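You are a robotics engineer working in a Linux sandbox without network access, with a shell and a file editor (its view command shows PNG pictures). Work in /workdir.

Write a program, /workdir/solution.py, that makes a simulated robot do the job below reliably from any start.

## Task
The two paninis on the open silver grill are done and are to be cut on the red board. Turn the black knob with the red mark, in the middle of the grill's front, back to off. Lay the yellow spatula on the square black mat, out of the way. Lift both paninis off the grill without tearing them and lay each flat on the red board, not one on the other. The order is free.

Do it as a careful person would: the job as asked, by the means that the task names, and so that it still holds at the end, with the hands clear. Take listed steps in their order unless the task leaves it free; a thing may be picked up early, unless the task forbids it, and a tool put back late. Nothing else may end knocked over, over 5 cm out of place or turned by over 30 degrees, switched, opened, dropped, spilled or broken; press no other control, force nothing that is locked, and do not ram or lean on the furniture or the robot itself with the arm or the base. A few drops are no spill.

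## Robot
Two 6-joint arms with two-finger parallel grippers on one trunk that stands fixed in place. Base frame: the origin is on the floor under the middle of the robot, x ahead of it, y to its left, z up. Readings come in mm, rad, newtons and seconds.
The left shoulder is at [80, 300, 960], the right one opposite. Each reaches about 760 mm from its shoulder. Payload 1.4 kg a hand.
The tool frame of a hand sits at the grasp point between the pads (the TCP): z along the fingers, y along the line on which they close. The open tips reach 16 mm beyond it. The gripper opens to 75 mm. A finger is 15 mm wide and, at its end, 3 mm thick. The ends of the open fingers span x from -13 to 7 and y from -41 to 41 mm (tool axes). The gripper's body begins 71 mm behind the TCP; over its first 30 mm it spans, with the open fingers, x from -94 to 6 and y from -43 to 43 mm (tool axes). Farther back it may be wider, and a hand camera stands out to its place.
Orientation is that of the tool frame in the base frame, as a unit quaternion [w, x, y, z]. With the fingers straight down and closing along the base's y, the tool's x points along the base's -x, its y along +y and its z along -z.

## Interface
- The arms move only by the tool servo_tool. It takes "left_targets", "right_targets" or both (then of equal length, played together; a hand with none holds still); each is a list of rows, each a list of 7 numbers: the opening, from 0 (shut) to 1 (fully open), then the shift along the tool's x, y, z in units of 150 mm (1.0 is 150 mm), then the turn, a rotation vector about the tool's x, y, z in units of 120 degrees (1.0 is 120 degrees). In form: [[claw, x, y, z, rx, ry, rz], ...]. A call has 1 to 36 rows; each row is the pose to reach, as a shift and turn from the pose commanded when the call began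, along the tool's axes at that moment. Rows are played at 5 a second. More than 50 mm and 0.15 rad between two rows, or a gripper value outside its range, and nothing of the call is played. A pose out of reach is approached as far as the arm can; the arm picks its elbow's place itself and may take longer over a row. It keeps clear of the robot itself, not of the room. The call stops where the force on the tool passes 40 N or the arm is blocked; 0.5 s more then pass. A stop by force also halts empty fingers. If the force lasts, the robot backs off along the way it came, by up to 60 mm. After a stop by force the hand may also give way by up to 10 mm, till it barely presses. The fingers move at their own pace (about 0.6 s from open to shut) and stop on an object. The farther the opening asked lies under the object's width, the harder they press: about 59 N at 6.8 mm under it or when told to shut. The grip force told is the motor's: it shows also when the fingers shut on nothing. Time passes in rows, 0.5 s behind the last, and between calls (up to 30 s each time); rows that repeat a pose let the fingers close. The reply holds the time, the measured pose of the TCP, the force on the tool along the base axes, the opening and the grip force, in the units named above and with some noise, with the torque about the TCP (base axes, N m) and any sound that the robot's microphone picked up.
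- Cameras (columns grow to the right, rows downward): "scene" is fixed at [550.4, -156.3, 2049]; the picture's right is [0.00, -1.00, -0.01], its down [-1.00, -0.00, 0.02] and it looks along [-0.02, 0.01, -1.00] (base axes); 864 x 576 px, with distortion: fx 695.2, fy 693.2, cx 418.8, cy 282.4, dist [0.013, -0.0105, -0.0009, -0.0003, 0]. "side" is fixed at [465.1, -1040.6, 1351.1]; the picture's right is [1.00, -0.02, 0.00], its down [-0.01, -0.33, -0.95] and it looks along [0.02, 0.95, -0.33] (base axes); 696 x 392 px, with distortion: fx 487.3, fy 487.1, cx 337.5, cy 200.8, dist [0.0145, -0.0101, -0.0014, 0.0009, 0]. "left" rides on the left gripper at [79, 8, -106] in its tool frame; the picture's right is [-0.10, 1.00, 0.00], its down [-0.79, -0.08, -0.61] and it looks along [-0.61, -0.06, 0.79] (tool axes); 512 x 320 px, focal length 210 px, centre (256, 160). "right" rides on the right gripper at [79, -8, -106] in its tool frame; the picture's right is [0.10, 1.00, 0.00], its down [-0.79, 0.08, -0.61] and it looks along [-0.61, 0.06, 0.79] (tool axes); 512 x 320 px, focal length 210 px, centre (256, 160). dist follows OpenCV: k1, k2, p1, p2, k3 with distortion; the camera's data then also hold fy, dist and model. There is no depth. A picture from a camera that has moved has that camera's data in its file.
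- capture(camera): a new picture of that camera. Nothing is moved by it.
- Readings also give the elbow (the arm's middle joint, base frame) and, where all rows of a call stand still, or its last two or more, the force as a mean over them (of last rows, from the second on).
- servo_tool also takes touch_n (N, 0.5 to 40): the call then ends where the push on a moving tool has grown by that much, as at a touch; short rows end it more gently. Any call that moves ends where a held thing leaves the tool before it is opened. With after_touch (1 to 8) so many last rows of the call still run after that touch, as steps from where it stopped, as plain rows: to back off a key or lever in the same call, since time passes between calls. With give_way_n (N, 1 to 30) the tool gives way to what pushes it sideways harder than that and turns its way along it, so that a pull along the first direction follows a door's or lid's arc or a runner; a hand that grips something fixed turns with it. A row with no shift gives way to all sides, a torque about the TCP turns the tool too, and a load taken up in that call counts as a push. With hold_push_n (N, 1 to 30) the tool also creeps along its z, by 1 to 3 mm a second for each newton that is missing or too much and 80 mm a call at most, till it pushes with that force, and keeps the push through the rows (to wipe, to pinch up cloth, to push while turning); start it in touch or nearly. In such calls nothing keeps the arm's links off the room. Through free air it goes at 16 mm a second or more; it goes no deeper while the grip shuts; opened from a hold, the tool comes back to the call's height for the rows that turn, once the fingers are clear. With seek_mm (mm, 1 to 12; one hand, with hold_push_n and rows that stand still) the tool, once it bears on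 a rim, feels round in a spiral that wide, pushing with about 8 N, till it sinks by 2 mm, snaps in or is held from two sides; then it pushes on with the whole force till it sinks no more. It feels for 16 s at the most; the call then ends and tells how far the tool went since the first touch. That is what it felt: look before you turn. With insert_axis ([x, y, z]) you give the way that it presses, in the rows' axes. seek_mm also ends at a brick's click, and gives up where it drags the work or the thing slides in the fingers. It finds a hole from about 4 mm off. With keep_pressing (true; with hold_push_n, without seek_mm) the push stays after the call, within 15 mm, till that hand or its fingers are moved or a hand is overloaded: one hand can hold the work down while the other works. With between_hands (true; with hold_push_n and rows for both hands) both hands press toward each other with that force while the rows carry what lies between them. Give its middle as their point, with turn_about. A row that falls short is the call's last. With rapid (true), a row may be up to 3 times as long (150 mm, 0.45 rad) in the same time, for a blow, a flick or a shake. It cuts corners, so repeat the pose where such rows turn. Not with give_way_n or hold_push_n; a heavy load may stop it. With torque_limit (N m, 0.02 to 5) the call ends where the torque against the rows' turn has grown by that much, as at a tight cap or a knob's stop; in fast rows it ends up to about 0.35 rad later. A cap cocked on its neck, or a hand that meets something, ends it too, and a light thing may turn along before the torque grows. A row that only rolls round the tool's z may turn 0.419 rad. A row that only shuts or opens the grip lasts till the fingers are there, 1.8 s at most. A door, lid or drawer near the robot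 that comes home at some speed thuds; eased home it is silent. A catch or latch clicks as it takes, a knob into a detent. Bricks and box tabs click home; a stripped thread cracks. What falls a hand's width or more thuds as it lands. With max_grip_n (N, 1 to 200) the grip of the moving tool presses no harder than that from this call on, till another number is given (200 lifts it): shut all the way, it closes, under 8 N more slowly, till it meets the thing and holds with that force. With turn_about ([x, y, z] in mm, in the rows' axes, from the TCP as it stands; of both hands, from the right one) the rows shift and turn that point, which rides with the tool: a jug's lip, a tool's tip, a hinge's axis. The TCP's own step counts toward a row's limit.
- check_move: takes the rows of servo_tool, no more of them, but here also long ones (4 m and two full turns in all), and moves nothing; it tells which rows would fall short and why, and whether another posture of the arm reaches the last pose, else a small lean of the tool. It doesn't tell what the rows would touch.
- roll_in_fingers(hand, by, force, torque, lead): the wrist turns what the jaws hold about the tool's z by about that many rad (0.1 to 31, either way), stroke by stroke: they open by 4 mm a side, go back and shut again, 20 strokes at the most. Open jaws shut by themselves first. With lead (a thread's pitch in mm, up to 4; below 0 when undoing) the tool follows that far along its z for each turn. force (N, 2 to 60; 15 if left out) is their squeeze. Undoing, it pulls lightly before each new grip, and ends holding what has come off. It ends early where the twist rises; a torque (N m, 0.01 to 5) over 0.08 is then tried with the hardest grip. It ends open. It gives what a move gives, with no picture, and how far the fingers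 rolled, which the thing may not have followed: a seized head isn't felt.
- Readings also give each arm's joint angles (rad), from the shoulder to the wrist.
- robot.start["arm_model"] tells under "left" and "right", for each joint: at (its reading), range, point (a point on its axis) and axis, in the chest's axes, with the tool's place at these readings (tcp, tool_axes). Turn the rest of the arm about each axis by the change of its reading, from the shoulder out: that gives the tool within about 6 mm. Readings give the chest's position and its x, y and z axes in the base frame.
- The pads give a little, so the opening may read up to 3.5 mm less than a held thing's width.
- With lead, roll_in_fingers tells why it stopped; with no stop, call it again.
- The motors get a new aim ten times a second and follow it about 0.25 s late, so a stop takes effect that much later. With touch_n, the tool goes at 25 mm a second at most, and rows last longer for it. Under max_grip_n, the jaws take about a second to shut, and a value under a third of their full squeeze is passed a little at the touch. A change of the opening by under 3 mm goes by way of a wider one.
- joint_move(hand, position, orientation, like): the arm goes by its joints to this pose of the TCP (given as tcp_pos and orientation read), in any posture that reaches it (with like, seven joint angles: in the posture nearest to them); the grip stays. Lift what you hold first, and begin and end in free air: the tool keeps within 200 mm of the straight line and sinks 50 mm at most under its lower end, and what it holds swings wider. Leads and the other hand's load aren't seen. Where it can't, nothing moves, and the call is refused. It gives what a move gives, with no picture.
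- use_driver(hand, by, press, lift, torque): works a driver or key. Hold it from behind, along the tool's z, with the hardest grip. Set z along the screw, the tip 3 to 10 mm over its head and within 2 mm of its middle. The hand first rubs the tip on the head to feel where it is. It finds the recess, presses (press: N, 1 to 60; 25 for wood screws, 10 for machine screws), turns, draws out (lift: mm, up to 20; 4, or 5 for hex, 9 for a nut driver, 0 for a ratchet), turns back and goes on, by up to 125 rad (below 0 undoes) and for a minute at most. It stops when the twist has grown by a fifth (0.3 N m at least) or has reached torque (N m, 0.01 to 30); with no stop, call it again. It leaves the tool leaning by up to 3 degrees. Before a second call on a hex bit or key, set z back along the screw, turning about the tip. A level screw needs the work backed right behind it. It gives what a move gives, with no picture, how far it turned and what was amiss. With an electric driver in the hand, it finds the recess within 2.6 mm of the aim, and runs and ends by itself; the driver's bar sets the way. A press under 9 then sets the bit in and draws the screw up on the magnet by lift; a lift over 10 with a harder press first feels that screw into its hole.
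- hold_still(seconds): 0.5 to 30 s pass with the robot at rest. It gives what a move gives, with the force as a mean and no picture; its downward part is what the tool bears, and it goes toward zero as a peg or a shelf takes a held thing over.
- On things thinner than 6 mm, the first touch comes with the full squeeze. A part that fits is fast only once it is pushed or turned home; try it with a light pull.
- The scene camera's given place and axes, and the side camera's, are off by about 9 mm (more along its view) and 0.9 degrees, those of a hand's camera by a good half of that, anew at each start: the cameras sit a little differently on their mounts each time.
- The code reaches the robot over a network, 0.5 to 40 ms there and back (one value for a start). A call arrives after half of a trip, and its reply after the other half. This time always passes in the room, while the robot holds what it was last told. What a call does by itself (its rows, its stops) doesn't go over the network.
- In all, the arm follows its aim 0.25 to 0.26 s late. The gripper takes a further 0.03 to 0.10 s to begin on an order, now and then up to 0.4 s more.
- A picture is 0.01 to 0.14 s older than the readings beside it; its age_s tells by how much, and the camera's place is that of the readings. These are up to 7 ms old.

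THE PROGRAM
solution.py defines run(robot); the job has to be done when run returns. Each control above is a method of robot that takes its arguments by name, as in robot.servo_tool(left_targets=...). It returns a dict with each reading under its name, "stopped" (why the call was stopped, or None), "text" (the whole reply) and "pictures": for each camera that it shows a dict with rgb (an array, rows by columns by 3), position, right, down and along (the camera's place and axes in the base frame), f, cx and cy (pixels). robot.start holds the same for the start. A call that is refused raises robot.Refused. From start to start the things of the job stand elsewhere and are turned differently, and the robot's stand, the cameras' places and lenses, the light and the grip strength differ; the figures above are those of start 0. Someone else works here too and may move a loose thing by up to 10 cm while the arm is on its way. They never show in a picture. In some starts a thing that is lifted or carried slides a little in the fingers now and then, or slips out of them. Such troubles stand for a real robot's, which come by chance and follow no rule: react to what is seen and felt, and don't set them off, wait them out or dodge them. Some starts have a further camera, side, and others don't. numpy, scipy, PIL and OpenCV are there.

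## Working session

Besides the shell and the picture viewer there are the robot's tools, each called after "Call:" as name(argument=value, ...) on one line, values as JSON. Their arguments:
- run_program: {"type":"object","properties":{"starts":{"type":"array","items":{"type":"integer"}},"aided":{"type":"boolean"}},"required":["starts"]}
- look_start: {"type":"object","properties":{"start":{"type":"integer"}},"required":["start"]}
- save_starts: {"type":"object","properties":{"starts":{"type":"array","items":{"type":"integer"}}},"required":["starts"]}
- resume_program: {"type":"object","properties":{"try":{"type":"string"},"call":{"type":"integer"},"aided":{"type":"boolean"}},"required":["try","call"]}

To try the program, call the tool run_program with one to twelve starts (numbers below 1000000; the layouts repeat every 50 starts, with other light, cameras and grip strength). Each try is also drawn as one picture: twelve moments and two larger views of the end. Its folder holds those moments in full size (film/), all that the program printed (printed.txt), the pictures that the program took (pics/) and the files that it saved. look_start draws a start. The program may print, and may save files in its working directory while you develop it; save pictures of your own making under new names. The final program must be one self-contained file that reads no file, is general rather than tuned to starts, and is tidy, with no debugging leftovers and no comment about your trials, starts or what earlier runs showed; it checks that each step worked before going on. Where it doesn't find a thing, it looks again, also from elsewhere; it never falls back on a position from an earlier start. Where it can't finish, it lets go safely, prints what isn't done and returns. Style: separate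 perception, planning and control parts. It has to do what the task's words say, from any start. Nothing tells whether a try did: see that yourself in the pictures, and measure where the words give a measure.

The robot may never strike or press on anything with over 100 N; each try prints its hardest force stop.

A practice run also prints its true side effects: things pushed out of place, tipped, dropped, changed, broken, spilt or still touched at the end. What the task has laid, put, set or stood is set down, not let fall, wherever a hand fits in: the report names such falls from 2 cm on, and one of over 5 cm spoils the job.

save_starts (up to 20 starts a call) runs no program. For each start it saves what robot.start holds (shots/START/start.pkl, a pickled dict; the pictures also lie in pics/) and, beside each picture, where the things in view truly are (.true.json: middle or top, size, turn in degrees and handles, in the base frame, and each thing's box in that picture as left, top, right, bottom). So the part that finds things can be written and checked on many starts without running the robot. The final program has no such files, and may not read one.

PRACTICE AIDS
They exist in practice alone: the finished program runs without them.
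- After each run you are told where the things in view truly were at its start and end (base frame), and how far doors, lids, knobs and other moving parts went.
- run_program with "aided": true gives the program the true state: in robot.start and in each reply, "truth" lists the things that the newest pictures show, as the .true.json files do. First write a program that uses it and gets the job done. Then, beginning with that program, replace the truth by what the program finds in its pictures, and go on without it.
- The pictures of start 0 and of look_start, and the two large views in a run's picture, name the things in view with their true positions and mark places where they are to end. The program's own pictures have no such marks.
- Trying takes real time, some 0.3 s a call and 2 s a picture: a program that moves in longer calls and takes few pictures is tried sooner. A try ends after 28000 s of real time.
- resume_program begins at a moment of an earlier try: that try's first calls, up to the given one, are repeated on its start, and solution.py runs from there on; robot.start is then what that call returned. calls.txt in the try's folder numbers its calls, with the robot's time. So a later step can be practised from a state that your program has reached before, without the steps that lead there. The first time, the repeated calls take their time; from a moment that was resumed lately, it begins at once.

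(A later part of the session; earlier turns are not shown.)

```bash
cd /workdir; cat src/a_head.py src/b_see.py
```

```text
"""Turn the grill off, lay the spatula on the mat and both paninis on the board.

The overhead camera gives a rough map of the counter.  Before each grasp the hand's
own camera measures the thing against the fingers, and after each step a new picture
tells whether it worked.  Lengths are in mm, in the robot's base frame.
"""
import itertools
from collections import Counter
from contextlib import suppress
from dataclasses import dataclass, replace

import cv2
import numpy as np
from scipy.ndimage import gaussian_filter1d, minimum_filter1d
from scipy.spatial.transform import Rotation

# ======================================================================================
# Sizes of the room, the things and the hand
# ======================================================================================

COUNTER_FRONT, COUNTER_Z = 315.0, 910.0
BOARD_SIZE, BOARD_Z = (379.0, 259.0), COUNTER_Z + 11
MAT_SIZE, MAT_Z = (301.0, 291.0), COUNTER_Z + 6
PLATE_SIZE, PLATE_Z = (240.0, 314.0), COUNTER_Z + 94       # the grill's black cooking plate
PANINI_THICKNESS = 40.0

# The grill's casing with its knobs, and its open lid: middle of the top and size, from the plate.
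GRILL_PARTS = (((0, 0, -20), (286, 334)), ((210, 0, 330), (170, 390)))

# The middle knob in the frame of the plate: its disc's centre and its axis (inward).
KNOB_OFFSET = np.array([-123.0, 2.0, -48.0])
KNOB_AXIS = np.array([0.985, 0.0, -0.174])
KNOB_RADIUS, KNOB_BAR_HEIGHT = 18.5, 18.0
PANEL_HEIGHT = 69.3         # of the grill's front, which bears the knobs

# The spatula as it lies: place along it (blade positive), half width, height.
SPATULA_PROFILE = np.array([
    [-155, 3, 4], [-150, 9, 5], [-140, 12, 7], [-110, 13, 13], [-70, 13, 21],
    [-30, 10.5, 28], [0, 9, 31], [20, 9, 29], [36, 10.5, 22], [50, 17, 15],
    [62, 28, 9], [72, 35, 5], [110, 37, 4], [150, 35, 6], [155, 31, 6]], float)

SPATULA_PARTS = (((-45, 0, 35), (220, 28)), ((105, 0, 12), (100, 74)))
SPATULA_FEET = np.array([[85.0, 0, 0], [-135.0, 0, 0]])
SPATULA_MIDDLE = np.array([0, 0, 16.5])
SPATULA_NECK, SPATULA_HANDLE = np.array([-10.0, 0, 27.0]), np.array([-60.0, 0, 17.0])

# A finger's rim in tool axes, with y counted outward from its pad.
FINGER = np.array([[-58, 0, -62], [-9.5, 0, 12], [5.5, 0, 15.6], [5.5, 2.5, 15.6],
                   [6, 7, -12], [6, 23, -49], [6, 24, -62]])
CAMERA = np.array([79.0, 0.0, -106.0])
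MAX_OPENING = 75.0

# How the things are held.
KNOB_SLANT = 20.0           # degrees between the fingers and the knob's axis
KNOB_TIP_GAP = 7.0          # from the fingertips to the knob's disc
PINCH_TIP_GAP = 6.0         # from the fingertips to what a panini lies on
PINCH_SEAT = 48.0           # from the TCP to a panini's middle once it fills the open jaws
PINCH_PUSH = 33.0           # the hand goes on to here, so that it surely does
ELBOW_ROOM = 12.0           # a panini that is nearer to another thing may be leaning on it
SPATULA_LIFT, PANINI_LIFT = 45.0, 50.0
KNOB_OPENING, SPATULA_OPENING = 26.0, 48.0
KNOB_GRIP, SPATULA_GRIP = 20.0, 30.0        # N
PANINI_TOUCH, PANINI_GRIP = 8.0, 12.0       # N, to feel its width and to carry it


# ======================================================================================
# Geometry
# ======================================================================================

UP = np.array([0.0, 0.0, 1.0])


def rot(vector):
    return Rotation.from_rotvec(vector).as_matrix()


def rotvec(matrix):
    return Rotation.from_matrix(matrix).as_rotvec()


def turn(axis, degrees):
    return rot(np.asarray(axis, float) * np.radians(degrees))


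def unit(vector):
    return vector / np.linalg.norm(vector, axis=-1, keepdims=True)


def wrap(degrees, period=360.0):
    return (degrees + period / 2) % period - period / 2


@dataclass(frozen=True)
class Pose:
    p: np.ndarray
    R: np.ndarray

    @staticmethod
    def flat(x, y, z, yaw):
        return Pose(np.array([x, y, z], float), turn(UP, yaw))

    @property
    def yaw(self):
        return float(np.degrees(np.arctan2(self.R[1, 0], self.R[0, 0])))

    def apply(self, points):
        return np.asarray(points, float) @ self.R.T + self.p

    def local(self, points):
        return (np.asarray(points, float) - self.p) @ self.R

    def __matmul__(self, other):
        return Pose(self.apply(other.p), self.R @ other.R)

    def inverse(self):
        return Pose(-self.R.T @ self.p, self.R.T)

    def shifted(self, shift):
        return Pose(self.p + shift, self.R)

    def advanced(self, distance):
        """Shifted along its own z, which for a hand is along the fingers."""
        return self.shifted(distance * self.R[:, 2])

    def at_height(self, z):
        return self.shifted(UP * (z - self.p[2]))

    def toward(self, other, share):
        return Pose(self.p + share * (other.p - self.p),
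                    rot(share * rotvec(other.R @ self.R.T)) @ self.R)

    def gap(self, other):
        """Distance in mm and angle in degrees to another pose."""
        return (float(np.linalg.norm(other.p - self.p)),
                float(np.degrees(np.linalg.norm(rotvec(other.R @ self.R.T)))))


def hand_axes(heading, tilt, lean=0.0):
    """Fingers down, tilted toward a heading and leant to its left; they close across it."""
    return (turn(UP, heading) @ turn([1, 0, 0], lean) @ turn([0, -1, 0], tilt)
            @ np.diag([-1.0, 1.0, -1.0]))


def resample(polygon, count):
    """Evenly spaced points on a closed polygon."""
    closed = np.vstack([polygon, polygon[:1]])
    arc = np.r_[0, np.cumsum(np.linalg.norm(np.diff(closed, axis=0), axis=1))]
    at = (np.arange(count) + 0.5) * arc[-1] / count
    return np.column_stack([np.interp(at, arc, column) for column in closed.T])


def rectangle(size):
    return np.array([[1, 1, 0], [-1, 1, 0], [-1, -1, 0], [1, -1, 0]]) * [size[0] / 2, size[1] / 2, 0]


def depth_inside(polygon, points):
    """How far each point lies inside a polygon, seen from above; negative outside."""
    contour = np.ascontiguousarray(polygon[:, :2], np.float32)
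    return np.array([cv2.pointPolygonTest(contour, (float(x), float(y)), True)
                     for x, y in np.atleast_2d(points)[:, :2]])


SPATULA_OUTLINE = resample(np.vstack([SPATULA_PROFILE, SPATULA_PROFILE[::-1] * [1, -1, 1]]), 140)

# The spatula can rest face up, on its back or on either edge: its poses in a level frame.
SPATULA_LIES = [Pose(SPATULA_MIDDLE - R @ SPATULA_MIDDLE, R)
                for R in (turn([1, 0, 0], roll) for roll in (0, 180, 127, -127))]


# ======================================================================================
# Perception: pictures, colours and contours
# ======================================================================================

def ramp(values, low, high):
    return np.clip((values - low) / (high - low), 0, 1).astype(np.float32)


def counter_colour(pixels):
    """The colour of the pale counter among these pixels, which serves as white."""
    pixels = pixels.reshape(-1, 3).astype(float)
    top = pixels.max(axis=1)
    pale = (pixels.min(axis=1) > 0.55 * top) & (top > max(np.median(top), 0.7 * np.percentile(top, 90)))
    unclipped = pale & (top < 250)
    chosen = unclipped if unclipped.sum() > 200 else pale
    return np.median(pixels[chosen], axis=0) if chosen.any() else np.full(3, 200.0)


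class View:
    """One picture with its camera, and maps from 0 to 1 of the colours that matter."""

    def __init__(self, picture, mount_shift=(0.0, 0.0, 0.0)):
        self.rgb = np.asarray(picture["rgb"])
        axes = np.array([picture["right"], picture["down"], picture["along"]], float).T
        self.pose = Pose(np.asarray(picture["position"], float) + axes @ mount_shift, axes)
        self.focal = np.array([picture["f"], picture.get("fy", picture["f"])], float)
        self.centre = np.array([picture["cx"], picture["cy"]], float)
        self.dist = np.asarray(picture.get("dist", np.zeros(5)), float)
        self.visible = np.ones(self.rgb.shape[:2], np.float32)

    def balance(self, white):
        r, g, b = np.moveaxis(self.rgb / white, 2, 0)
        total = r + g + b + 0.15
        self.light = (total / 3 - 0.05).astype(np.float32)
        self.yellowness = cv2.GaussianBlur((g - b) / total, (0, 0), 0.6)
        self.redness = cv2.GaussianBlur((r - g) / total, (0, 0), 0.6)
        return self

    @property
    def dark(self):
        """On a log scale, so that an edge is as strong in shadow as in full light."""
        return ramp(np.log(self.light + 0.02), np.log(1.1), np.log(0.25)) * ramp(self.redness, 0.16, 0.1)

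    @property
    def red(self):
        return ramp(self.redness, 0.08, 0.16) * ramp(self.yellowness, 0.06, 0.03)

    @property
    def yellow(self):
        return ramp(self.yellowness - 0.5 * self.redness, 0.1, 0.17)

    @property
    def crumb(self):
        """The toasted face of a panini, without its browner crust."""
        return (ramp(self.yellowness, 0.04, 0.07) * ramp(self.yellowness, 0.2, 0.15)
                * ramp(self.redness, 0.12, 0.08) * ramp(self.light, 0.25, 0.4))

    @property
    def bread(self):
        """All of a panini: face, crust and filling."""
        return (ramp(self.yellowness + self.redness, 0.05, 0.12) * ramp(self.light, 0.08, 0.2)
                * (1 - self.red * ramp(self.redness, 0.15, 0.2)))

    def project(self, points):
        local = self.pose.local(points)
        x, y = np.moveaxis(local[..., :2] / np.maximum(local[..., 2:], 1.0), -1, 0)
        k1, k2, p1, p2, k3 = self.dist
        r2 = np.minimum(x * x + y * y, 4.0)
        gain = 1 + r2 * (k1 + r2 * (k2 + r2 * k3))
        bent = np.stack([x * gain + 2 * p1 * x * y + p2 * (r2 + 2 * x * x),
                         y * gain + 2 * p2 * x * y + p1 * (r2 + 2 * y * y)], axis=-1)
        return bent * self.focal + self.centre


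def sample(image, pixels):
    pixels = pixels.astype(np.float32)
    return cv2.remap(image, pixels[..., 0], pixels[..., 1], cv2.INTER_LINEAR)


class Grid:
    """The working part of the counter as seen from straight above: rows are x, columns y."""

    LOW, HIGH = np.array([200.0, -900.0]), np.array([900.0, 600.0])

    def __init__(self, view, z, step):
        self.step = step
        x, y = np.meshgrid(*map(np.arange, self.LOW, self.HIGH, (step, step)), indexing="ij")
        self.points = np.stack([x, y, np.full_like(x, z)], axis=-1)
        self.pixels = view.project(self.points)

    def warp(self, image):
        return sample(image, self.pixels)

    def place(self, cells):
        """Base x and y of (column, row) cells."""
        return self.LOW + self.step * np.asarray(cells, float)[..., ::-1]


def traced(*outlines):
    """Contour of a thin thing: its outlines themselves, with outward normals in the picture."""
    def normals(pixels):
        along = unit(np.roll(pixels, -1, axis=0) - np.roll(pixels, 1, axis=0))
        return np.sign(cv2.contourArea(pixels.astype(np.float32), oriented=True)) * along[:, ::-1] * [1, -1]

    def contour(view, pose):
        return np.vstack(outlines), np.vstack([normals(view.project(pose.apply(o))) for o in outlines])
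    return contour


def silhouette(solid):
    """Contour of a convex thing, given by points on its surface."""
    def contour(view, pose):
        pixels = view.project(pose.apply(solid))
        hull = cv2.convexHull(pixels.astype(np.float32), returnPoints=False)[:, 0]
        rim = resample(np.column_stack([10 * pixels, solid])[hull], 80)
        return traced(rim[:, 2:])(view, pose)
    return contour


def find_edges(view, image, pixels, normals, reach):
    """Along each normal, the offset and strength of the best step down from inside to out."""
    offsets = np.arange(-reach - 1.5, reach + 1.6, 0.5)
    line = pixels[:, None] + offsets[:, None] * normals[:, None]
    values, clear = sample(image, line), sample(view.visible, line) > 0.9
    steps = (values[:, :-6] - values[:, 6:]) * clear[:, :-6] * clear[:, 6:]
    offsets = offsets[3:-3]
    best = offsets[np.argmax(steps * np.exp(-0.5 * (offsets / reach) ** 2), axis=1)]
    near = np.maximum(steps, 0) ** 2 * (np.abs(offsets - best[:, None]) <= 2) + 1e-9
    strength = np.sqrt(near.max(axis=1))
    return (near * offsets).sum(axis=1) / near.sum(axis=1), strength, clear[:, len(clear[0]) // 2]


def fit_contour(view, image, contour, pose, spread, reaches, start=None, noise=0.7):
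    """Move a pose until the thing's contour lies on the edges of a colour map.

    spread holds the expected errors of the pose: shifts in mm, then turns in degrees,
    along the base axes.  Returns the pose and the share of the visible contour that fits.
    """
    spread = np.array(spread, float) * np.r_[1, 1, 1, np.radians([1, 1, 1])]

    def moved(x):
        return Pose(pose.p + (x * spread)[:3], rot((x * spread)[3:]) @ pose.R)

    start = start or pose
    x = np.r_[start.p - pose.p, rotvec(start.R @ pose.R.T)] / np.where(spread > 0, spread, np.inf)
    for reach in reaches:
        points, normals = contour(view, moved(x))
        pixels = view.project(moved(x).apply(points))
        offsets, strength, seen = find_edges(view, image, pixels, normals, reach)
        slopes = np.column_stack([
            ((view.project(moved(x + 0.01 * e).apply(points)) - pixels) * normals).sum(axis=1) / 0.01
            for e in np.eye(6)])
        step = np.zeros(6)
        for width in (reach, reach / 2, max(reach / 4, 1.0)):
            misses = offsets - slopes @ step
            weights = ramp(strength, 0.1, 0.5) / (1 + (misses / width) ** 2) ** 2
            weights = weights * 20 / (len(points) * noise ** 2)
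            step = np.linalg.solve(slopes.T @ (weights[:, None] * slopes) + np.eye(6),
                                   slopes.T @ (weights * offsets) - x)
        x = x + step
    fits = (strength > 0.2) & (np.abs(misses) < 2.0)
    return moved(x), fits.sum() / max(seen.sum(), 0.4 * len(seen))


def shape_peaks(view, image, outline, z, period, band):
    """The poses at which a shape lying at height z best matches a colour map, with their scores."""
    grid = Grid(view, z + outline[:, 2].mean(), 4.0)
    half = int((np.linalg.norm(outline[:, :2], axis=1).max() + band) / grid.step) + 2
    plan = cv2.copyMakeBorder(grid.warp(image), half, half, half, half, cv2.BORDER_REPLICATE)
    brush = cv2.getStructuringElement(cv2.MORPH_ELLIPSE, (2 * int(band / grid.step) + 1,) * 2)
    peaks = []
    for yaw in np.arange(-period / 2, period / 2, 3.0):
        shape = np.zeros((2 * half + 1,) * 2, np.uint8)
        corners = (outline @ turn(UP, yaw).T)[:, 1::-1] / grid.step + half
        cv2.fillPoly(shape, [np.round(corners * 16).astype(np.int32)], 1, shift=4)
        inner, outer = shape - cv2.erode(shape, brush), cv2.dilate(shape, brush) - shape
        template = (inner / inner.sum() - outer / outer.sum()).astype(np.float32)
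        _, score, _, cell = cv2.minMaxLoc(cv2.matchTemplate(plan, template, cv2.TM_CCORR))
        peaks.append((score, Pose.flat(*grid.place(cell), z, yaw)))
    return sorted(peaks, key=lambda peak: -peak[0])[:12]


def find_flat(view, image, outlines, z, period, band, height_spread=0.0):
    """Search the counter for a thing that has one of these outlines; its pose, or None."""
    spread = (10, 10, height_spread, 0, 0, 4)
    fits = [(*fit_contour(view, image, traced(outline), pose, spread, (8, 5, 3)), score)
            for outline in outlines for score, pose in shape_peaks(view, image, outline, z, period, band)]
    pose, share, score = max(fits, key=lambda fit: fit[1] + fit[2])
    if DEBUG: find_flat.last = (share, score, np.argmax([f[1] + f[2] for f in fits]) // 12)
    return pose if share > 0.5 and score > 0.2 else None


# ======================================================================================
# Perception: the overhead camera
# ======================================================================================

@dataclass(frozen=True)
class Panini:
    pose: Pose              # at the middle of its underside, x along its length
    outline: np.ndarray     # in that frame

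    @property
    def footprint(self):
        return self.pose.apply(self.outline)


def overhead_view(picture, advance=0.0):
    """advance: how much farther along its view the camera truly sits."""
    view = View(picture, (0.0, 0.0, advance))
    return view.balance(counter_colour(Grid(view, COUNTER_Z, 8.0).warp(view.rgb)[15:-12]))


def overhead_advance(view):
    """The camera's error along its view, from the size at which it shows the board."""
    board = find_board(view, height_spread=25.0)
    return 0.0 if board is None else float((board.p[2] - BOARD_Z) / -view.pose.R[2, 2])


def find_board(view, height_spread=0.0):
    return find_flat(view, view.red, [resample(rectangle(BOARD_SIZE), 120)], BOARD_Z, 180, 28, height_spread)


def find_mat(view, plate):
    """The grill's plate is as black and almost as large, so it is blotted out first."""
    dark = view.dark
    if plate:
        cv2.fillConvexPoly(dark, view.project(plate.apply(0.8 * rectangle(PLATE_SIZE))).astype(np.int32), 0)
    pose = find_flat(view, dark, [resample(rectangle(MAT_SIZE), 120)], MAT_Z, 180, 28)
    return None if plate and pose and pose.gap(plate)[0] < 250 else pose


def find_plate(view):
    return find_flat(view, view.dark, [resample(rectangle(PLATE_SIZE), 120)], PLATE_Z, 180, 24)


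def find_spatula(view, support):
    """support(points) gives the height of what lies under those points."""
    pose = find_flat(view, view.yellow, [lie.apply(SPATULA_OUTLINE) for lie in SPATULA_LIES], MAT_Z, 360, 12)
    return pose and pose.at_height(support(pose.apply(SPATULA_FEET)).mean())


def find_paninis(view, support):
    grid = Grid(view, PLATE_Z, 1.5)
    faces = (cv2.GaussianBlur(grid.warp(view.crumb), (0, 0), 1.0) > 0.5).astype(np.uint8)
    faces = cv2.morphologyEx(faces, cv2.MORPH_CLOSE, np.ones((2, 2), np.uint8))
    faces = cv2.morphologyEx(faces, cv2.MORPH_OPEN, cv2.getStructuringElement(cv2.MORPH_ELLIPSE, (21, 21)))
    eye, paninis = view.pose.p, []
    for contour in cv2.findContours(faces, cv2.RETR_EXTERNAL, cv2.CHAIN_APPROX_NONE)[0]:
        rays = np.insert(grid.place(contour[:, 0]), 2, PLATE_Z, axis=1) - eye
        floor = PLATE_Z
        for _ in range(3):
            top = eye + rays * (floor + PANINI_THICKNESS - eye[2]) / rays[:, 2:]
            floor = support(top.mean(axis=0, keepdims=True))[0]
        m = cv2.moments(top[:, :2].astype(np.float32))
        if not 4500 < m["m00"] < 13000:
            continue
        yaw = np.degrees(np.arctan2(2 * m["mu11"], m["mu20"] - m["mu02"])) / 2
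        pose = Pose.flat(m["m10"] / m["m00"], m["m01"] / m["m00"], floor, yaw)
        outline = resample(pose.local(top) * [1, 1, 0], 192).reshape(48, 4, 3).mean(axis=1)
        paninis.append(Panini(pose, outline))
    return paninis
```

```bash
cd /workdir; cat src/c_hand.py src/e_arm.py
```

```text
# ======================================================================================
# Perception: the hand cameras
# ======================================================================================

def finger_rims(opening):
    return [(FINGER + [0, opening / 2, 0]) * [1, side, 1] for side in (1, -1)]


class HandCamera:
    """Takes its white from the counter and its true place from the fingers that it shows."""

    def __init__(self, picture, tool, opening):
        view = View(picture)
        grid = Grid(view, COUNTER_Z, 4.0)
        x, y = np.moveaxis(grid.points[..., :2] - tool.p[:2], -1, 0)
        self.white = counter_colour(grid.warp(view.rgb)[(np.abs(x - 150) < 70) & (np.abs(y) < 330)])
        self.shades, self.mount_shift = [], np.zeros(3)
        self.learn_mount(picture, tool, opening)

    def view(self, picture, tool, opening):
        self.learn_mount(picture, tool, opening)
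        view = View(picture, self.mount_shift).balance(self.white)
        body = np.array(list(itertools.product((6, -94), (-45, 45), (-54, -80))))
        hidden = np.zeros(view.visible.shape, np.uint8)
        for part in (*finger_rims(opening), body):
            cv2.fillConvexPoly(hidden, cv2.convexHull(view.project(tool.apply(part)).astype(np.int32)), 1)
        view.visible = 1.0 - cv2.dilate(hidden, np.ones((5, 5), np.uint8)).astype(np.float32)
        return view

    def learn_mount(self, picture, tool, opening):
        """In the mean of several pictures the open fingers stay sharp and the rest fades."""
        if opening < MAX_OPENING - 2:
            return
        view = View(picture)
        self.shades.append(-np.log(view.rgb.mean(axis=2, dtype=np.float32) + 8))
        fingers = traced(*[resample(rim, 80) for rim in finger_rims(opening)])
        seen, share = search_contour(view, np.mean(self.shades, axis=0), fingers, tool,
                                     (4, 4, 4, 0.1, 0.1, 0.1), (-6, 0, 6))
        if DEBUG: self.share = share
        if share > 0.3:
            self.mount_shift = (tool.p - seen.p) @ view.pose.R


def search_contour(view, image, contour, guess, spread, shifts, favoured=lambda pose: False):
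    """The best fit from starts that are shifted across the view by these lengths."""
    starts = [guess.shifted(view.pose.R[:, :2] @ shift) for shift in itertools.product(shifts, shifts)]
    fits = [fit_contour(view, image, contour, guess, spread, (12, 8, 5, 3), start) for start in starts]
    best, _ = max(fits, key=lambda fit: fit[1] + 0.3 * favoured(fit[0]))
    return fit_contour(view, image, contour, guess, spread, (5, 3, 3), best)


@dataclass(frozen=True)
class Knob:
    pose: Pose              # at the middle of its disc: x inward along its axis, z toward off
    angle: float            # degrees clockwise from off
    lit: bool               # its red mark glows while the grill is on

    @property
    def off(self):
        return abs(self.angle) < 6 and not self.lit


def knob_pose(plate):
    return plate @ Pose(KNOB_OFFSET, np.column_stack([KNOB_AXIS, [0, 1, 0], np.cross(KNOB_AXIS, [0, 1, 0])]))


def panel_patch(view, image, knob, height):
    """A map as seen on a plane in front of the knob's disc, with the places left and up of it."""
    left, up = np.meshgrid(np.arange(-110, 110, 0.5), np.arange(-70, 70, 0.5))
    pixels = view.project(knob.apply(np.stack([np.full_like(up, -height), left, up], axis=-1)))
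    clear = cv2.erode(sample(view.visible, pixels), np.ones((9, 9), np.uint8)) > 0.9
    return sample(image, pixels), clear, left, up


def line_direction(patch, region, left, up, angles):
    """Of these angles, clockwise from up, the one along which a patch has the straightest edges."""
    to_up, to_left = (slope[region] for slope in np.gradient(cv2.GaussianBlur(patch, (0, 0), 1.5)))
    left, up = left[region], up[region]

    def sharpness(angle):
        c, s = np.cos(np.radians(angle)), np.sin(np.radians(angle))
        sums = np.bincount((10 * (left * c + up * s) + 1500).astype(int), to_left * c + to_up * s, 3000)
        return (gaussian_filter1d(sums, 5.0) ** 2).sum()

    return float(max(angles, key=sharpness))


def corrected_range(view, knob):
    """Move the knob along the line of sight until the grill's front shows at its true height."""
    patch, clear, left, up = panel_patch(view, view.light, knob, 0.0)
    clear &= np.abs(left) < 90
    counts, up = clear.sum(axis=1), up[:, 0]
    slope = np.gradient(gaussian_filter1d((patch * clear).sum(axis=1) / np.maximum(counts, 1), 1.5))
    slope *= minimum_filter1d(counts, 9) > 20
    top, bottom = np.argmin(slope * (np.abs(up - 34) < 6)), np.argmax(slope * (np.abs(up + 37) < 6))
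    scale = PANEL_HEIGHT / max(up[top] - up[bottom], 1.0)
    return knob.shifted((scale - 1) * (knob.p - view.pose.p)) if abs(scale - 1) < 0.09 else knob


def measure_knob(view, guess, shifts=(0,)):
    """The black disc near a guess, preferring one that bears a red mark; or None."""
    bearings = np.linspace(0, 2 * np.pi, 48, endpoint=False)
    rim = traced(KNOB_RADIUS * np.column_stack([0 * bearings, np.sin(bearings), np.cos(bearings)]))
    shade, mark = np.log(view.light + 0.05), ramp(view.redness, 0.12, 0.25)

    def glows(pose):
        patch, _, left, up = panel_patch(view, mark, pose, KNOB_BAR_HEIGHT)
        return patch[np.hypot(left, up) < KNOB_RADIUS].sum() > 20

    pose, share = search_contour(view, ramp(shade, -0.3, -1.9), rim, guess, (12, 12, 12, 0, 0, 0), shifts, glows)
    if DEBUG: print(f"   knob share {share:.2f} {pose.p}", end=" ")
    if share < 0.5:
        return None
    patch, clear, left, up = panel_patch(view, shade, pose, 0.0)
    casing = line_direction(patch, clear & (np.abs(up) > 29), left, up, np.arange(80, 100, 0.5)) - 90
    pose = corrected_range(view, pose @ Pose(np.zeros(3), turn([1, 0, 0], casing)))
    patch, clear, left, up = panel_patch(view, shade, pose, 0.7 * KNOB_BAR_HEIGHT)
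    angle = line_direction(patch, clear & (np.hypot(left, up) < 14), left, up, range(-45, 135))
    if DEBUG: print(f"{pose.p} casing {casing:.1f} angle {angle:.1f} lit {glows(pose)}")
    return Knob(pose, angle, glows(pose))


def measure_spatula(view, guess):
    """Its level frame on the ground, true above all where it is held, and whether it is face up; or None."""
    fits = []
    for rolled, lie in enumerate(SPATULA_LIES):
        pose, share = search_contour(view, view.yellow, traced(lie.apply(SPATULA_OUTLINE)), guess,
                                     (12, 12, 7, 3, 3, 4), (-15, 0, 15))
        spot, level = lie.apply(SPATULA_HANDLE if rolled else SPATULA_NECK), Pose.flat(0, 0, 0, pose.yaw)
        fits.append((share, level.shifted(pose.apply(spot) - level.apply(spot * [1, 0, 1])), not rolled))
    if DEBUG: print("   spatula share", '/'.join(f"{100 * f[0]:.0f}" for f in fits), max(fits, key=lambda f: f[0])[1].p - guess.p)
    share, level, face_up = max(fits, key=lambda fit: fit[0])
    return (level, face_up) if share > 0.55 else None


def measure_panini(view, guess, end):
    """Where it lies, true above all at that end; or None.

    Its picture tells the bearing well, but the range only roughly.
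    """
    solid = np.vstack([guess.outline + UP * z for z in (1.0, PANINI_THICKNESS - 1.0)])
    pose, share = search_contour(view, view.bread, silhouette(solid), guess.pose,
                                 (8, 8, 6, 2, 2, 3), (-12, 0, 12))
    shift, sight = pose.apply(end) - guess.pose.apply(end), unit(pose.apply(end) - view.pose.p)
    farther = shift @ sight
    if DEBUG: print(f"   panini share {share:.2f} {shift} farther {farther:.1f} {np.degrees(rotvec(pose.R @ guess.pose.R.T))}")
    return guess.pose.shifted(shift - 0.6 * farther * sight) if share > 0.6 and abs(farther) < 35 else None


# ======================================================================================
# Control: one arm
# ======================================================================================

FAST, CAREFUL, SLOW = 1.0, 0.55, 0.2        # shares of the longest step that a row may take
ROW_LIMITS = np.array([47.0, 8.0])          # mm and degrees
NO_TRIM = Pose(np.zeros(3), np.eye(3))


def paced(way, speed):
    """Rows along a list of poses that start and end gently."""
    gaps = np.array([a.gap(b) for a, b in zip(way, way[1:])])
    effort = np.r_[0, np.cumsum((gaps / ROW_LIMITS).max(axis=1) / speed + 1e-6)]
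    t = np.linspace(0, 1, int(1.4 * effort[-1]) + 2)[1:]
    marks = np.interp((t - 0.4 * np.sin(2 * np.pi * t) / (2 * np.pi)) * effort[-1], effort, range(len(way)))
    legs = np.minimum(marks.astype(int), len(way) - 2)
    return [way[leg].toward(way[leg + 1], mark - leg) for leg, mark in zip(legs, marks)]


class Arm:
    """Moves a hand to poses as they are read, making up for the friction of its soft joints."""

    def __init__(self, robot, hand):
        self.robot, self.hand, self.reply = robot, hand, robot.start
        self.kinematics = Kinematics(robot.start, hand)
        self.camera = HandCamera(robot.start["pictures"][hand], self.pose, self.width)
        side = 1 if hand == "left" else -1
        self.home = Pose(np.array([270.0, side * 500.0, 1060.0]), hand_axes(side * 20, 15))
        self.opening = MAX_OPENING
        self.taken_at = None            # where the hand took what it holds
        self.target = self.pose         # where the hand should be
        self.command = self.pose        # what the robot was last told
        self.trim = NO_TRIM             # from the one to the other
        self.adrift = False             # whether the command is only known roughly

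    @property
    def pose(self):
        w, x, y, z = self.reply[f"{self.hand}_orientation"]
        return Pose(np.array(self.reply[f"{self.hand}_tcp_pos"], float),
                    Rotation.from_quat([x, y, z, w]).as_matrix())

    @property
    def width(self):
        return self.reply[f"{self.hand}_gripper_width"]

    def _play(self, poses, **options):
        commands = [Pose(pose.p + self.trim.p, self.trim.R @ pose.R) for pose in poses]
        lead_in = int(np.max(np.array(self.command.gap(commands[0])) / ROW_LIMITS))
        commands[:0] = [self.command.toward(commands[0], (i + 1) / (lead_in + 1)) for i in range(lead_in)]
        self.target = poses[-1]
        for first in range(0, len(commands), 36):
            part = commands[first:first + 36]
            steps = [self.command.inverse() @ command for command in part]
            rows = [np.r_[self.opening / MAX_OPENING, step.p / 150, rotvec(step.R) / np.radians(120)].tolist()
                    for step in steps]
            try:
                self.reply = self.robot.servo_tool(**{f"{self.hand}_targets": rows}, **options)
            except self.robot.Refused as refusal:
                self._give_up(f"a move was refused: {refusal}")
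            self.command = part[-1]
            if DEBUG: self.report(len(rows))
            self._check_arrival()

    def _check_arrival(self):
        if "left the tool" in (self.reply["stopped"] or ""):
            self.taken_at = None
        distance, angle = self.pose.gap(Pose(self.command.p - self.trim.p, self.trim.R.T @ self.command.R))
        if self.reply["stopped"] or "out of reach" in self.reply["text"]:
            self.command, self.trim, self.adrift = self.pose, NO_TRIM, True
        if self.reply["stopped"] or distance > 35 or angle > 12:
            self._give_up(self.reply["stopped"] or f"the {self.hand} hand fell short of its aim")

    def _give_up(self, reason):
        self.target, self.trim = self.pose, NO_TRIM
        raise Trouble(reason)

    def anchor(self):
        """After a move that was cut short, tell the robot in absolute terms where the hand belongs."""
        if self.adrift:
            x, y, z, w = Rotation.from_matrix(self.target.R).as_quat()
            with suppress(self.robot.Refused):
                self.reply = self.robot.joint_move(
                    hand=self.hand, position=self.target.p.tolist(), orientation=[w, x, y, z],
                    like=list(self.reply[f"{self.hand}_joint angles"]))
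                self.command, self.trim, self.adrift = self.target, NO_TRIM, False
                if DEBUG: self.report(0)

    def follow(self, *legs, speed=CAREFUL):
        """Each leg is a list of poses; the hand slows down between legs."""
        rows, start = [], self.target
        for leg in legs:
            rows += paced([start] + leg, speed)
            start = leg[-1]
        self._play(rows)

    def move(self, *goals, speed=CAREFUL):
        self.follow(*[[goal] for goal in goals], speed=speed)

    def travel(self, goal, obstacles, load=None):
        """Go to a pose over the obstacles; load is the shape of what is held."""
        shape = np.vstack([hand_body(self.hand), finger_tips(MAX_OPENING)] + ([] if load is None else [load]))
        margins = ((25, 25), (12, 12)) if load is None else ((25, 5), (15, 5), (5, 5))
        routes = (plan_route(self.kinematics, self.target, goal, shape, obstacles, *pair) for pair in margins)
        route = next(filter(None, routes), None)
        if route is None:
            raise Trouble(f"the {self.hand} arm finds no free way")
        self.trim = NO_TRIM
        self.follow(route, speed=FAST if load is None else CAREFUL)

    def lift(self, goal):
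        """Friction works the other way now, so the trim of the way down is dropped."""
        self.trim = NO_TRIM
        self.move(self.kinematics.drawn_in(goal, 16), speed=SLOW)

    def withdraw(self):
        """Draw the fingers back and up, which also bends a stretched arm."""
        with suppress(Trouble):
            self.move(self.kinematics.drawn_in(self.target.advanced(-35).shifted(20 * UP), 25))

    def settle(self, tolerance, rounds=3):
        """Shift the command until the reading matches the target."""
        for _ in range(rounds):
            distance, angle = self.pose.gap(self.target)
            if distance < tolerance and angle < tolerance:
                return
            shift = np.clip(self.target.p - self.pose.p, -12, 12)
            spin = np.clip(rotvec(self.target.R @ self.pose.R.T), -0.05, 0.05)
            self.trim = Pose(np.clip(self.trim.p + shift, -22, 22), rot(spin) @ self.trim.R)
            self._play([self.target])

    def relax(self):
        """Aim at where the hand is, so that it no longer leans on what it holds."""
        self.target, self.trim = self.pose, NO_TRIM
        self._play([self.target])

    def shut(self, force):
        """Close the fingers with that force; returns how wide the held thing is."""
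        self.opening = 0.0
        for _ in range(3):
            with suppress(Trouble):
                self._play([self.target] * 2, max_grip_n=force)
                if self.reply[f"{self.hand}_grasp_force"] > 0.5 * force:
                    break
        self.taken_at = self.pose
        return self.width

    def open(self, opening=MAX_OPENING):
        self.opening, self.taken_at = opening, None
        self._play([self.target])

    def look(self):
        picture = self.robot.capture(camera=self.hand)["pictures"][self.hand]
        return self.camera.view(picture, self.pose, self.width)
```

```bash
cd /workdir; cat src/d_plan.py
```

```text
# ======================================================================================
# Planning: reach, room and routes
# ======================================================================================

class Trouble(Exception):
    """A step did not work; the job lets go, looks again and carries on."""


class Kinematics:
    """An arm: a turning base, three joints that bend in one upright plane, and a wrist."""

    JOINTS = [0, 1, 3, 4, 5, 6]

    def __init__(self, start, hand):
        model = start["arm_model"][hand]
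        chest = Pose(np.array(start["chest position"], float), np.array(start["chest axes"], float).T)
        self.rest = np.array(model["at"])[self.JOINTS]
        self.low, self.high = np.array(model["range"])[self.JOINTS].T
        self.points = chest.apply(model["point"])[self.JOINTS]
        self.axes = unit(np.array(model["axis"])[self.JOINTS]) @ chest.R.T
        self.tool = chest @ Pose(np.array(model["tcp"]), rot(rotvec(np.array(model["tool_axes"]).T)))
        self.wrist = np.r_[self.tool.local(self.points[5])[:2], self.tool.local(self.points[4])[2]]
        corners = np.vstack([self.points[1:4], self.tool.apply(self.wrist)])
        self.links = np.linalg.norm(np.diff(corners, axis=0), axis=1)
        self.shoulder = np.array([np.linalg.norm((self.points[1] - self.points[0])[:2]), self.points[1, 2]])
        self.sense = np.sign(self._angles(self.forward(self.rest + 0.01)) - self._angles(self.tool))
        self.zero = self.rest - self.sense * self._angles(self.tool)

    def _angles(self, tool):
        upper, fore, wrist = self.links
        fingers = tool.R[:, 2]
        x, y, z = tool.apply(self.wrist) - self.points[0] * [1, 1, 0]
        out, side = unit(np.array([[x, y, 0], [-y, x, 0]]))
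        pitch = np.pi - np.arctan2(fingers @ out, -fingers[2])
        ahead, up = [np.hypot(x, y), z] - self.shoulder - wrist * np.array([np.sin(pitch), np.cos(pitch)])
        bend = np.arccos(np.clip((ahead ** 2 + up ** 2 - upper ** 2 - fore ** 2) / (2 * upper * fore), -1, 1))
        lean = np.arctan2(ahead, up) - np.arctan2(fore * np.sin(bend), upper + fore * np.cos(bend))
        pin = (out * np.cos(pitch) - UP * np.sin(pitch)) @ tool.R
        return np.array([np.arctan2(y, x), lean, bend, pitch - lean - bend,
                         np.arccos(fingers @ side), np.arctan2(-pin[1], pin[0])])

    def solve(self, tool):
        return self.sense * self._angles(tool) + self.zero

    def forward(self, angles):
        tool = self.tool
        for point, axis, change in reversed(list(zip(self.points, self.axes, angles - self.rest))):
            R = rot(axis * change)
            tool = Pose(point - R @ point, R) @ tool
        return tool

    def reaches(self, tools, spare=0.0):
        """Whether the arm gets to all poses with that many mm to spare before any limit."""
        low, high = self.low + spare / 150, self.high - spare / 150
        low[2] = self.zero[2] + 2 * np.arccos(1 - (spare + 0.5) / self.links[:2].sum())
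        return all(np.all(low < angles) and np.all(angles < high) for angles in map(self.solve, tools))

    def drawn_in(self, tool, spare):
        """The pose itself, or if that stretches the arm too far, the next one toward the shoulder."""
        inward = unit((self.points[0] - tool.p) * [1, 1, 0])
        poses = (tool.shifted(step * inward) for step in range(0, 90, 3))
        return next((pose for pose in poses if self.reaches([pose], spare)), tool)


@dataclass(frozen=True)
class Block:
    """An upright box with rounded corners, given by the middle of its top."""
    top: Pose
    size: tuple
    rounding: float = 0.0

    def distance(self, points):
        """Seen from above; negative inside."""
        beyond = np.abs(self.top.local(points)[:, :2]) - np.array(self.size) / 2 + self.rounding
        return (np.linalg.norm(np.maximum(beyond, 0), axis=1) + np.minimum(beyond.max(axis=1), 0)
                - self.rounding)


COUNTER = Block(Pose.flat(COUNTER_FRONT + 350, 0, COUNTER_Z, 0), (700, 3000))


def panini_block(panini):
    size = np.ptp(panini.outline, axis=0)[:2] + 4
    return Block(panini.pose.shifted(UP * PANINI_THICKNESS), tuple(size), size[1] / 2)


@dataclass(frozen=True)
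class Scene:
    plate: Pose = None
    board: Pose = None
    mat: Pose = None
    spatula: Pose = None
    paninis: tuple = ()

    @property
    def surfaces(self):
        known = ((self.plate, PLATE_SIZE), (self.board, BOARD_SIZE), (self.mat, MAT_SIZE))
        return [COUNTER] + [Block(pose, size) for pose, size in known if pose]

    @property
    def obstacles(self):
        blocks = self.surfaces + [panini_block(panini) for panini in self.paninis]
        if self.plate:
            blocks += [Block(self.plate @ Pose.flat(*top, 0), size) for top, size in GRILL_PARTS]
        if self.spatula:
            blocks += [Block(self.spatula @ Pose.flat(*top, 0), size) for top, size in SPATULA_PARTS]
        return blocks

    def support(self, points):
        """The height of the surface under each point."""
        return np.max([np.where(block.distance(points) < 0, block.top.p[2], COUNTER_Z)
                       for block in self.surfaces], axis=0)

    @property
    def complete(self):
        return all((self.plate, self.board, self.mat, self.spatula)) and len(self.paninis) == 2

    def without(self, panini):
        return replace(self, paninis=tuple(other for other in self.paninis if other is not panini))


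def read_scene(scene, view):
    """Add to a scene what it lacks and this view shows steeply enough to tell its place."""
    def steep(pose):
        return pose if pose and unit(view.pose.p - pose.p)[2] > 0.65 else None

    plate = scene.plate or steep(find_plate(view))
    scene = replace(scene, plate=plate, board=scene.board or steep(find_board(view)),
                    mat=scene.mat or steep(find_mat(view, plate)))
    paninis = tuple(panini for panini in find_paninis(view, scene.support) if steep(panini.pose))
    return replace(scene, spatula=scene.spatula or steep(find_spatula(view, scene.support)),
                   paninis=max(scene.paninis, paninis, key=len))


def follow_surfaces(scene, view):
    """The same scene, unless the view shows that the board or the mat has been moved."""
    def moved(old, new):
        return (old and new and old.gap(new)[0] < 200
                and (old.gap(new)[0] > 15 or abs(wrap(new.yaw - old.yaw, 90)) > 6))

    board, mat = find_board(view), find_mat(view, scene.plate)
    if DEBUG: print("   hover", board and (board.p - scene.board.p), mat and (mat.p - scene.mat.p))
    if moved(scene.board, board):
        carried = board @ scene.board.inverse()
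        scene = replace(scene, board=board, paninis=tuple(
            replace(panini, pose=carried @ panini.pose) if panini.pose.p[2] == BOARD_Z else panini
            for panini in scene.paninis))
    return replace(scene, mat=mat) if moved(scene.mat, mat) else scene


def finger_tips(opening):
    """Shapes are spheres in tool axes: x, y, z and radius."""
    return np.array([[x, side * opening / 2, z, 2] for x, _, z in FINGER[1:3] for side in (1, -1)])


def hand_body(hand, opening=MAX_OPENING):
    fingers = np.array([[6, 10, -15, 2], [6, 24, -55, 2], [-58, 24, -62, 2]]) + [0, opening / 2, 0, 0]
    flanks = np.vstack([fingers, [-94, 43, -71, 2], [0, 38, -100, 6]])
    camera = np.r_[CAMERA + [0, 8 if hand == "left" else -8, 0], 15]
    return np.vstack([flanks, flanks * [1, -1, 1, 1], camera, [40, 0, -106, 8], [-44, 0, -166, 50]])


def rise(tool, shape, obstacles, margin):
    """How far the tool must go up for its shape to clear the obstacles; negative if it does."""
    points, reach = tool.apply(shape[:, :3]), shape[:, 3] + margin
    return max(np.where(block.distance(points) < reach, block.top.p[2] + reach - points[:, 2], -np.inf).max()
               for block in obstacles)


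def plan_route(kinematics, start, goal, shape, obstacles, margin, first_margin):
    """The joints' straight way between two poses, raised just enough to pass over everything.

    The margin grows from the first one, so that the hand leaves a neighbour without climbing it.
    """
    first, last = kinematics.solve(start), kinematics.solve(goal)
    count = 3 + int(np.abs(last - first).max() / 0.02)
    way = [kinematics.forward(angles) for angles in np.linspace(first, last, count)]
    places = np.array([tool.p for tool in way])
    travelled = np.r_[0, np.cumsum(np.linalg.norm(np.diff(places[:, :2], axis=0), axis=1) + 2)]
    margins = np.minimum(margin, first_margin + 0.3 * travelled)
    needed = places[:, 2] + [max(rise(tool, shape, obstacles, room), 0) for tool, room in zip(way, margins)]
    heights = (needed - 1.2 * np.abs(travelled[:, None] - travelled)).max(axis=1)
    route = [kinematics.drawn_in(tool.at_height(z), 10) for tool, z in zip(way, heights)]
    raised = [tool for tool, extra in zip(route, heights - places[:, 2]) if extra > 1]
    return route + [goal] if kinematics.reaches(raised, 4) else None


# ======================================================================================
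# Planning: grasps and places
# ======================================================================================

# Raised poses, rolled so that the hand's camera looks down on the grill, the board and the mat.
LOOKOUTS = [(hand, Pose(np.array([x, y, 1190.0]), hand_axes(0, 42) @ turn(UP, roll)))
            for hand, x, y, roll in (("right", 460, -460, 130), ("right", 390, -220, -125), ("left", 390, 230, 125))]


def knob_view(knob):
    """A tool pose from which the camera looks along the knob's axis."""
    R = knob.R @ hand_axes(0, 50)
    return Pose(knob.apply([-80, 0, 0]), R)


def knob_grasp(knob, angle, standoff=0.0):
    """The pads on both flanks of the bar, with the camera under the knob when it is off."""
    R = knob.R @ turn([1, 0, 0], angle) @ hand_axes(0, 90 - KNOB_SLANT)
    return Pose(knob.apply([-KNOB_TIP_GAP - standoff, 0, 0]) - R @ [-2, 0, 14], R)


@dataclass(frozen=True)
class Transfer:
    """Which hand takes the spatula, and how it holds it in the spatula's frame."""
    hand: str
    hold: Pose
    goal: Pose
    onto_mat: bool = True


def spatula_holds(limit, face_up):
    """Holds across the neck with the reach that each must have to spare; the least awkward first.

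    Unless it is face up, its neck lies on the ground, and the handle is taken instead.
    """
    tilts, spares = {0: 0, 15: 4.5, 30: 9, 45: 40}, {40: 0, 28: 8.4, 16: 16.8, 8: 40}
    rated = [(tilts[tilt] + abs(lean) + spares[spare], hand_axes(heading, tilt, lean), spare)
             for heading, tilt, lean, spare in itertools.product((0, 180), tilts, range(-42, 43, 7), spares)]
    spot, floor = (SPATULA_NECK, 1) if face_up else (SPATULA_HANDLE, -5)
    holds = []
    for awkwardness, R, spare in sorted(rated, key=lambda option: option[0]):
        if awkwardness <= limit:
            hold = Pose(spot - R @ [-2, 0, 5], R).advanced(6)
            lowest = hold.apply(finger_tips(SPATULA_OPENING)[:, :3])[:, 2].min()
            holds.append((hold.advanced(min(lowest - floor, 0) / -R[2, 2]), spare))
    return holds


def spatula_load(hold):
    """The shape of the held spatula, for planning its route."""
    return np.insert(hold.local(SPATULA_PROFILE[::2] * [1, 0, 0]), 3, 5, axis=1)


def spatula_view(tool):
    return tool.advanced(-45).shifted(25 * UP)


def laid_spatula(scene, x, y, yaw):
    pose = Pose.flat(x, y, 0, yaw)
    return pose.at_height(scene.support(pose.apply(SPATULA_FEET)).mean())


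def spatula_margin(spatula, mat):
    """How far the spatula's outline stays inside the mat."""
    return -Block(mat, MAT_SIZE).distance(spatula.apply(SPATULA_OUTLINE)).max()


def mat_places(scene):
    """Along a diagonal, where the whole spatula fits; those clear of the counter's edge first."""
    places = []
    for skew, corner in itertools.product((0, 8, -8), (45, 135, 225, 315)):
        yaw = scene.mat.yaw + corner + skew
        places.append(laid_spatula(scene, *(scene.mat.p - 12 * turn(UP, yaw)[:, 0])[:2], yaw))
    return sorted(places, key=lambda place: COUNTER.distance(place.apply(SPATULA_FEET)).max() > 0)


def relay_places(scene):
    """Places between the shoulders where one hand can leave the spatula for the other."""
    def free(place):
        outline = place.apply(SPATULA_OUTLINE)
        feet, neck = place.apply(SPATULA_FEET), place.apply([SPATULA_NECK])
        return (COUNTER.distance(outline).max() < -5
                and all(np.abs(block.distance(feet)).min() > 25 for block in scene.surfaces)
                and all(np.abs(block.distance(neck)).min() > 25 for block in scene.surfaces)
                and all(panini_block(panini).distance(outline).min() > 30 for panini in scene.paninis))

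    spots = sorted(itertools.product(range(420, 541, 30), range(-60, 121, 30)),
                   key=lambda spot: np.hypot(spot[0] - 480, spot[1] - 20))
    return list(filter(free, (laid_spatula(scene, x, y, yaw) for x, y in spots for yaw in range(0, 360, 20))))


def spatula_transfers(scene, arms, holds, start, goals):
    obstacles = replace(scene, spatula=None).obstacles

    def possible(hand, tool, spare):
        way = [spatula_view(tool), tool.shifted(SPATULA_LIFT * UP), tool.advanced(-35), tool]
        return (arms[hand].reaches(way, spare)
                and all(rise(pose, hand_body(hand, SPATULA_OPENING), obstacles, 4 + spare / 5) < 0 for pose in way))

    for (hold, spare), hand in itertools.product(holds, arms):
        if possible(hand, start @ hold, spare):
            yield from (Transfer(hand, hold, goal) for goal in goals if possible(hand, goal @ hold, spare))


def plan_spatula(scene, arms, face_up):
    """Straight to the mat if one hand reaches both; else to where the other hand can take over."""
    def direct(limit):
        return spatula_transfers(scene, arms, spatula_holds(limit, face_up), scene.spatula, goals)

    def relayed(limit):
        holds = spatula_holds(limit, face_up)
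        for transfer in spatula_transfers(scene, arms, holds, scene.spatula, relay_places(scene)):
            other = {hand: kinematics for hand, kinematics in arms.items() if hand != transfer.hand}
            if any(spatula_transfers(scene, other, holds, transfer.goal, goals)):
                yield replace(transfer, onto_mat=False)

    goals = mat_places(scene)
    return next(itertools.chain(direct(42), relayed(30), relayed(42), direct(70), relayed(70), relayed(125)), None)


def spatula_place(scene, kinematics, transfer, hold):
    """The tool pose that lays the held spatula down, on the mat as it lies now."""
    goals = [transfer.goal]
    if transfer.onto_mat and spatula_margin(transfer.goal, scene.mat) < 0:
        goals = mat_places(scene) + relay_places(scene)
    return next((goal @ hold for goal in goals if kinematics.reaches([(goal @ hold).shifted(35 * UP)], 5)), None)


@dataclass(frozen=True)
class Pinch:
    """A hold on one end of a panini, which is wider in the middle than the gripper opens."""
    hand: str
    heading: float          # from the panini's length axis
    tilt: float
    offset: float           # to the left, so that both fingers pass the blunt end

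    @property
    def end(self):
        """Where the fingers meet the panini, in its frame."""
        return Pose.flat(0, 0, 0, self.heading).apply([-55, self.offset, 10])

    def tool(self, panini, short):
        """With the TCP that far short of the middle and the fingertips just off the ground."""
        frame = panini @ Pose.flat(0, 0, 0, self.heading)
        R = hand_axes(0, self.tilt)
        return frame @ Pose(np.array([-short, self.offset, PINCH_TIP_GAP - (R @ FINGER[2])[2]]), R)

    def view(self, panini):
        """In front of the panini, with the camera no lower than its top."""
        tool = self.tool(panini, 90)
        return tool.shifted(max(25, panini.p[2] + PANINI_THICKNESS - tool.apply(CAMERA)[2]) * UP)

    @property
    def load(self):
        """The shape of the held panini, whose far end droops."""
        tool = self.tool(Pose.flat(0, 0, 0, -self.heading), PINCH_SEAT)
        return np.insert(tool.local([[-45, 0, 18], [5, 24, 0], [5, -24, 0], [50, 0, -16]]), 3, 20, axis=1)


def lifted(tool):
    """Where a panini is taken from a grasp: up, and a little toward the robot."""
    return tool.shifted(PANINI_LIFT * UP - 15 * unit(tool.R[:, 2] * [1, 1, 0]))


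def retreat(tool):
    """The open hand's way off a panini that it has laid down."""
    back = -unit(tool.R[:, 2] * [1, 1, 0])
    return [tool.shifted(15 * UP + 25 * back), tool.shifted(65 * UP + 40 * back)]


def end_offset(panini, heading):
    """How far the middle of the near end lies to the left, looking along a heading."""
    ahead, left, _ = (resample(panini.outline, 200) @ turn(UP, heading)).T
    end = left[ahead < ahead.min() + 16]
    return float(end.min() + end.max()) / 2


def plan_pinch(scene, arms, panini):
    obstacles = scene.without(panini).obstacles
    options = sorted(itertools.product(range(-30, 31, 5), range(20, 76, 5), (12, 8, 4)),
                     key=lambda option: 0.07 * option[0] ** 2 + abs(option[1] - 46) - 2.5 * option[2])
    for (skew, tilt, spare), end, hand in itertools.product(options, (0, 180), arms):
        pinch = Pinch(hand, end + skew, tilt, end_offset(panini, end + skew))
        way = [pinch.view(panini.pose), pinch.tool(panini.pose, 75), pinch.tool(panini.pose, PINCH_PUSH)]
        if (arms[hand].reaches(way + [lifted(way[-1])], spare)
                and all(rise(tool, hand_body(hand), obstacles, 2 + 0.6 * spare) < 0 for tool in way)):
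            return pinch
    return None


def panini_margin(panini, scene):
    """How far a panini stays inside the board and away from the other things on it."""
    footprint = panini.footprint
    others = [block for block in scene.without(panini).obstacles if block.top.p[2] > BOARD_Z]
    return min([-Block(scene.board, BOARD_SIZE).distance(footprint).max()]
               + [block.distance(footprint).min() - ELBOW_ROOM for block in others])


def unserved(scene):
    """The paninis that do not yet lie free on the board, nearest first."""
    return sorted((panini for panini in scene.paninis if panini_margin(panini, scene) < -3),
                  key=lambda panini: panini.pose.gap(scene.board)[0])


def plan_serving(scene, kinematics, panini, pinch):
    """Where on the board the held panini goes, and with which tilt of the hand.

    The first takes the far half, so that the second is not carried over it.
    """
    obstacles, board = scene.obstacles, Block(scene.board, BOARD_SIZE)
    empty = all(board.distance(other.footprint).min() > 0 for other in scene.paninis)
    wish = scene.board.p + (np.array([65, 20, 0]) if empty else np.array([-75, -15, 0]))
    spots = scene.board.apply(list(itertools.product(range(-130, 131, 10), range(-70, 71, 10), [0])))

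    def cost(place):
        margin = panini_margin(replace(panini, pose=place), scene)
        awkward = 0.1 * np.linalg.norm(place.p - wish) + 0.1 * abs(wrap(place.yaw + pinch.heading + 30))
        return awkward - min(margin, 40) if margin > 8 else np.inf

    places = [Pose.flat(*spot, heading - pinch.heading) for spot in spots[::2] for heading in range(-90, 91, 15)]
    for price, place in sorted(zip(map(cost, places), places), key=lambda pair: pair[0]):
        if price == np.inf:
            break
        for tilt in sorted(range(25, 61, 5), key=lambda tilt: abs(tilt - pinch.tilt - 1))[:5]:
            tool = replace(pinch, tilt=tilt).tool(place, PINCH_SEAT)
            if (kinematics.reaches([tool, tool.shifted(60 * UP)], 15) and kinematics.reaches(retreat(tool), 8)
                    and rise(tool, hand_body(pinch.hand), obstacles, 12) < 0):
                return tool
    return None


def plan_panini(scene, arms):
    """The next panini to take and the pinch for it, provided that there is a place for it."""
    for panini, hands in itertools.product(unserved(scene), [arms] + [{hand: arms[hand]} for hand in arms]):
        pinch = plan_pinch(scene, hands, panini)
        if pinch and plan_serving(scene.without(panini), arms[pinch.hand], panini, pinch):
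            return panini, pinch
    return None
```

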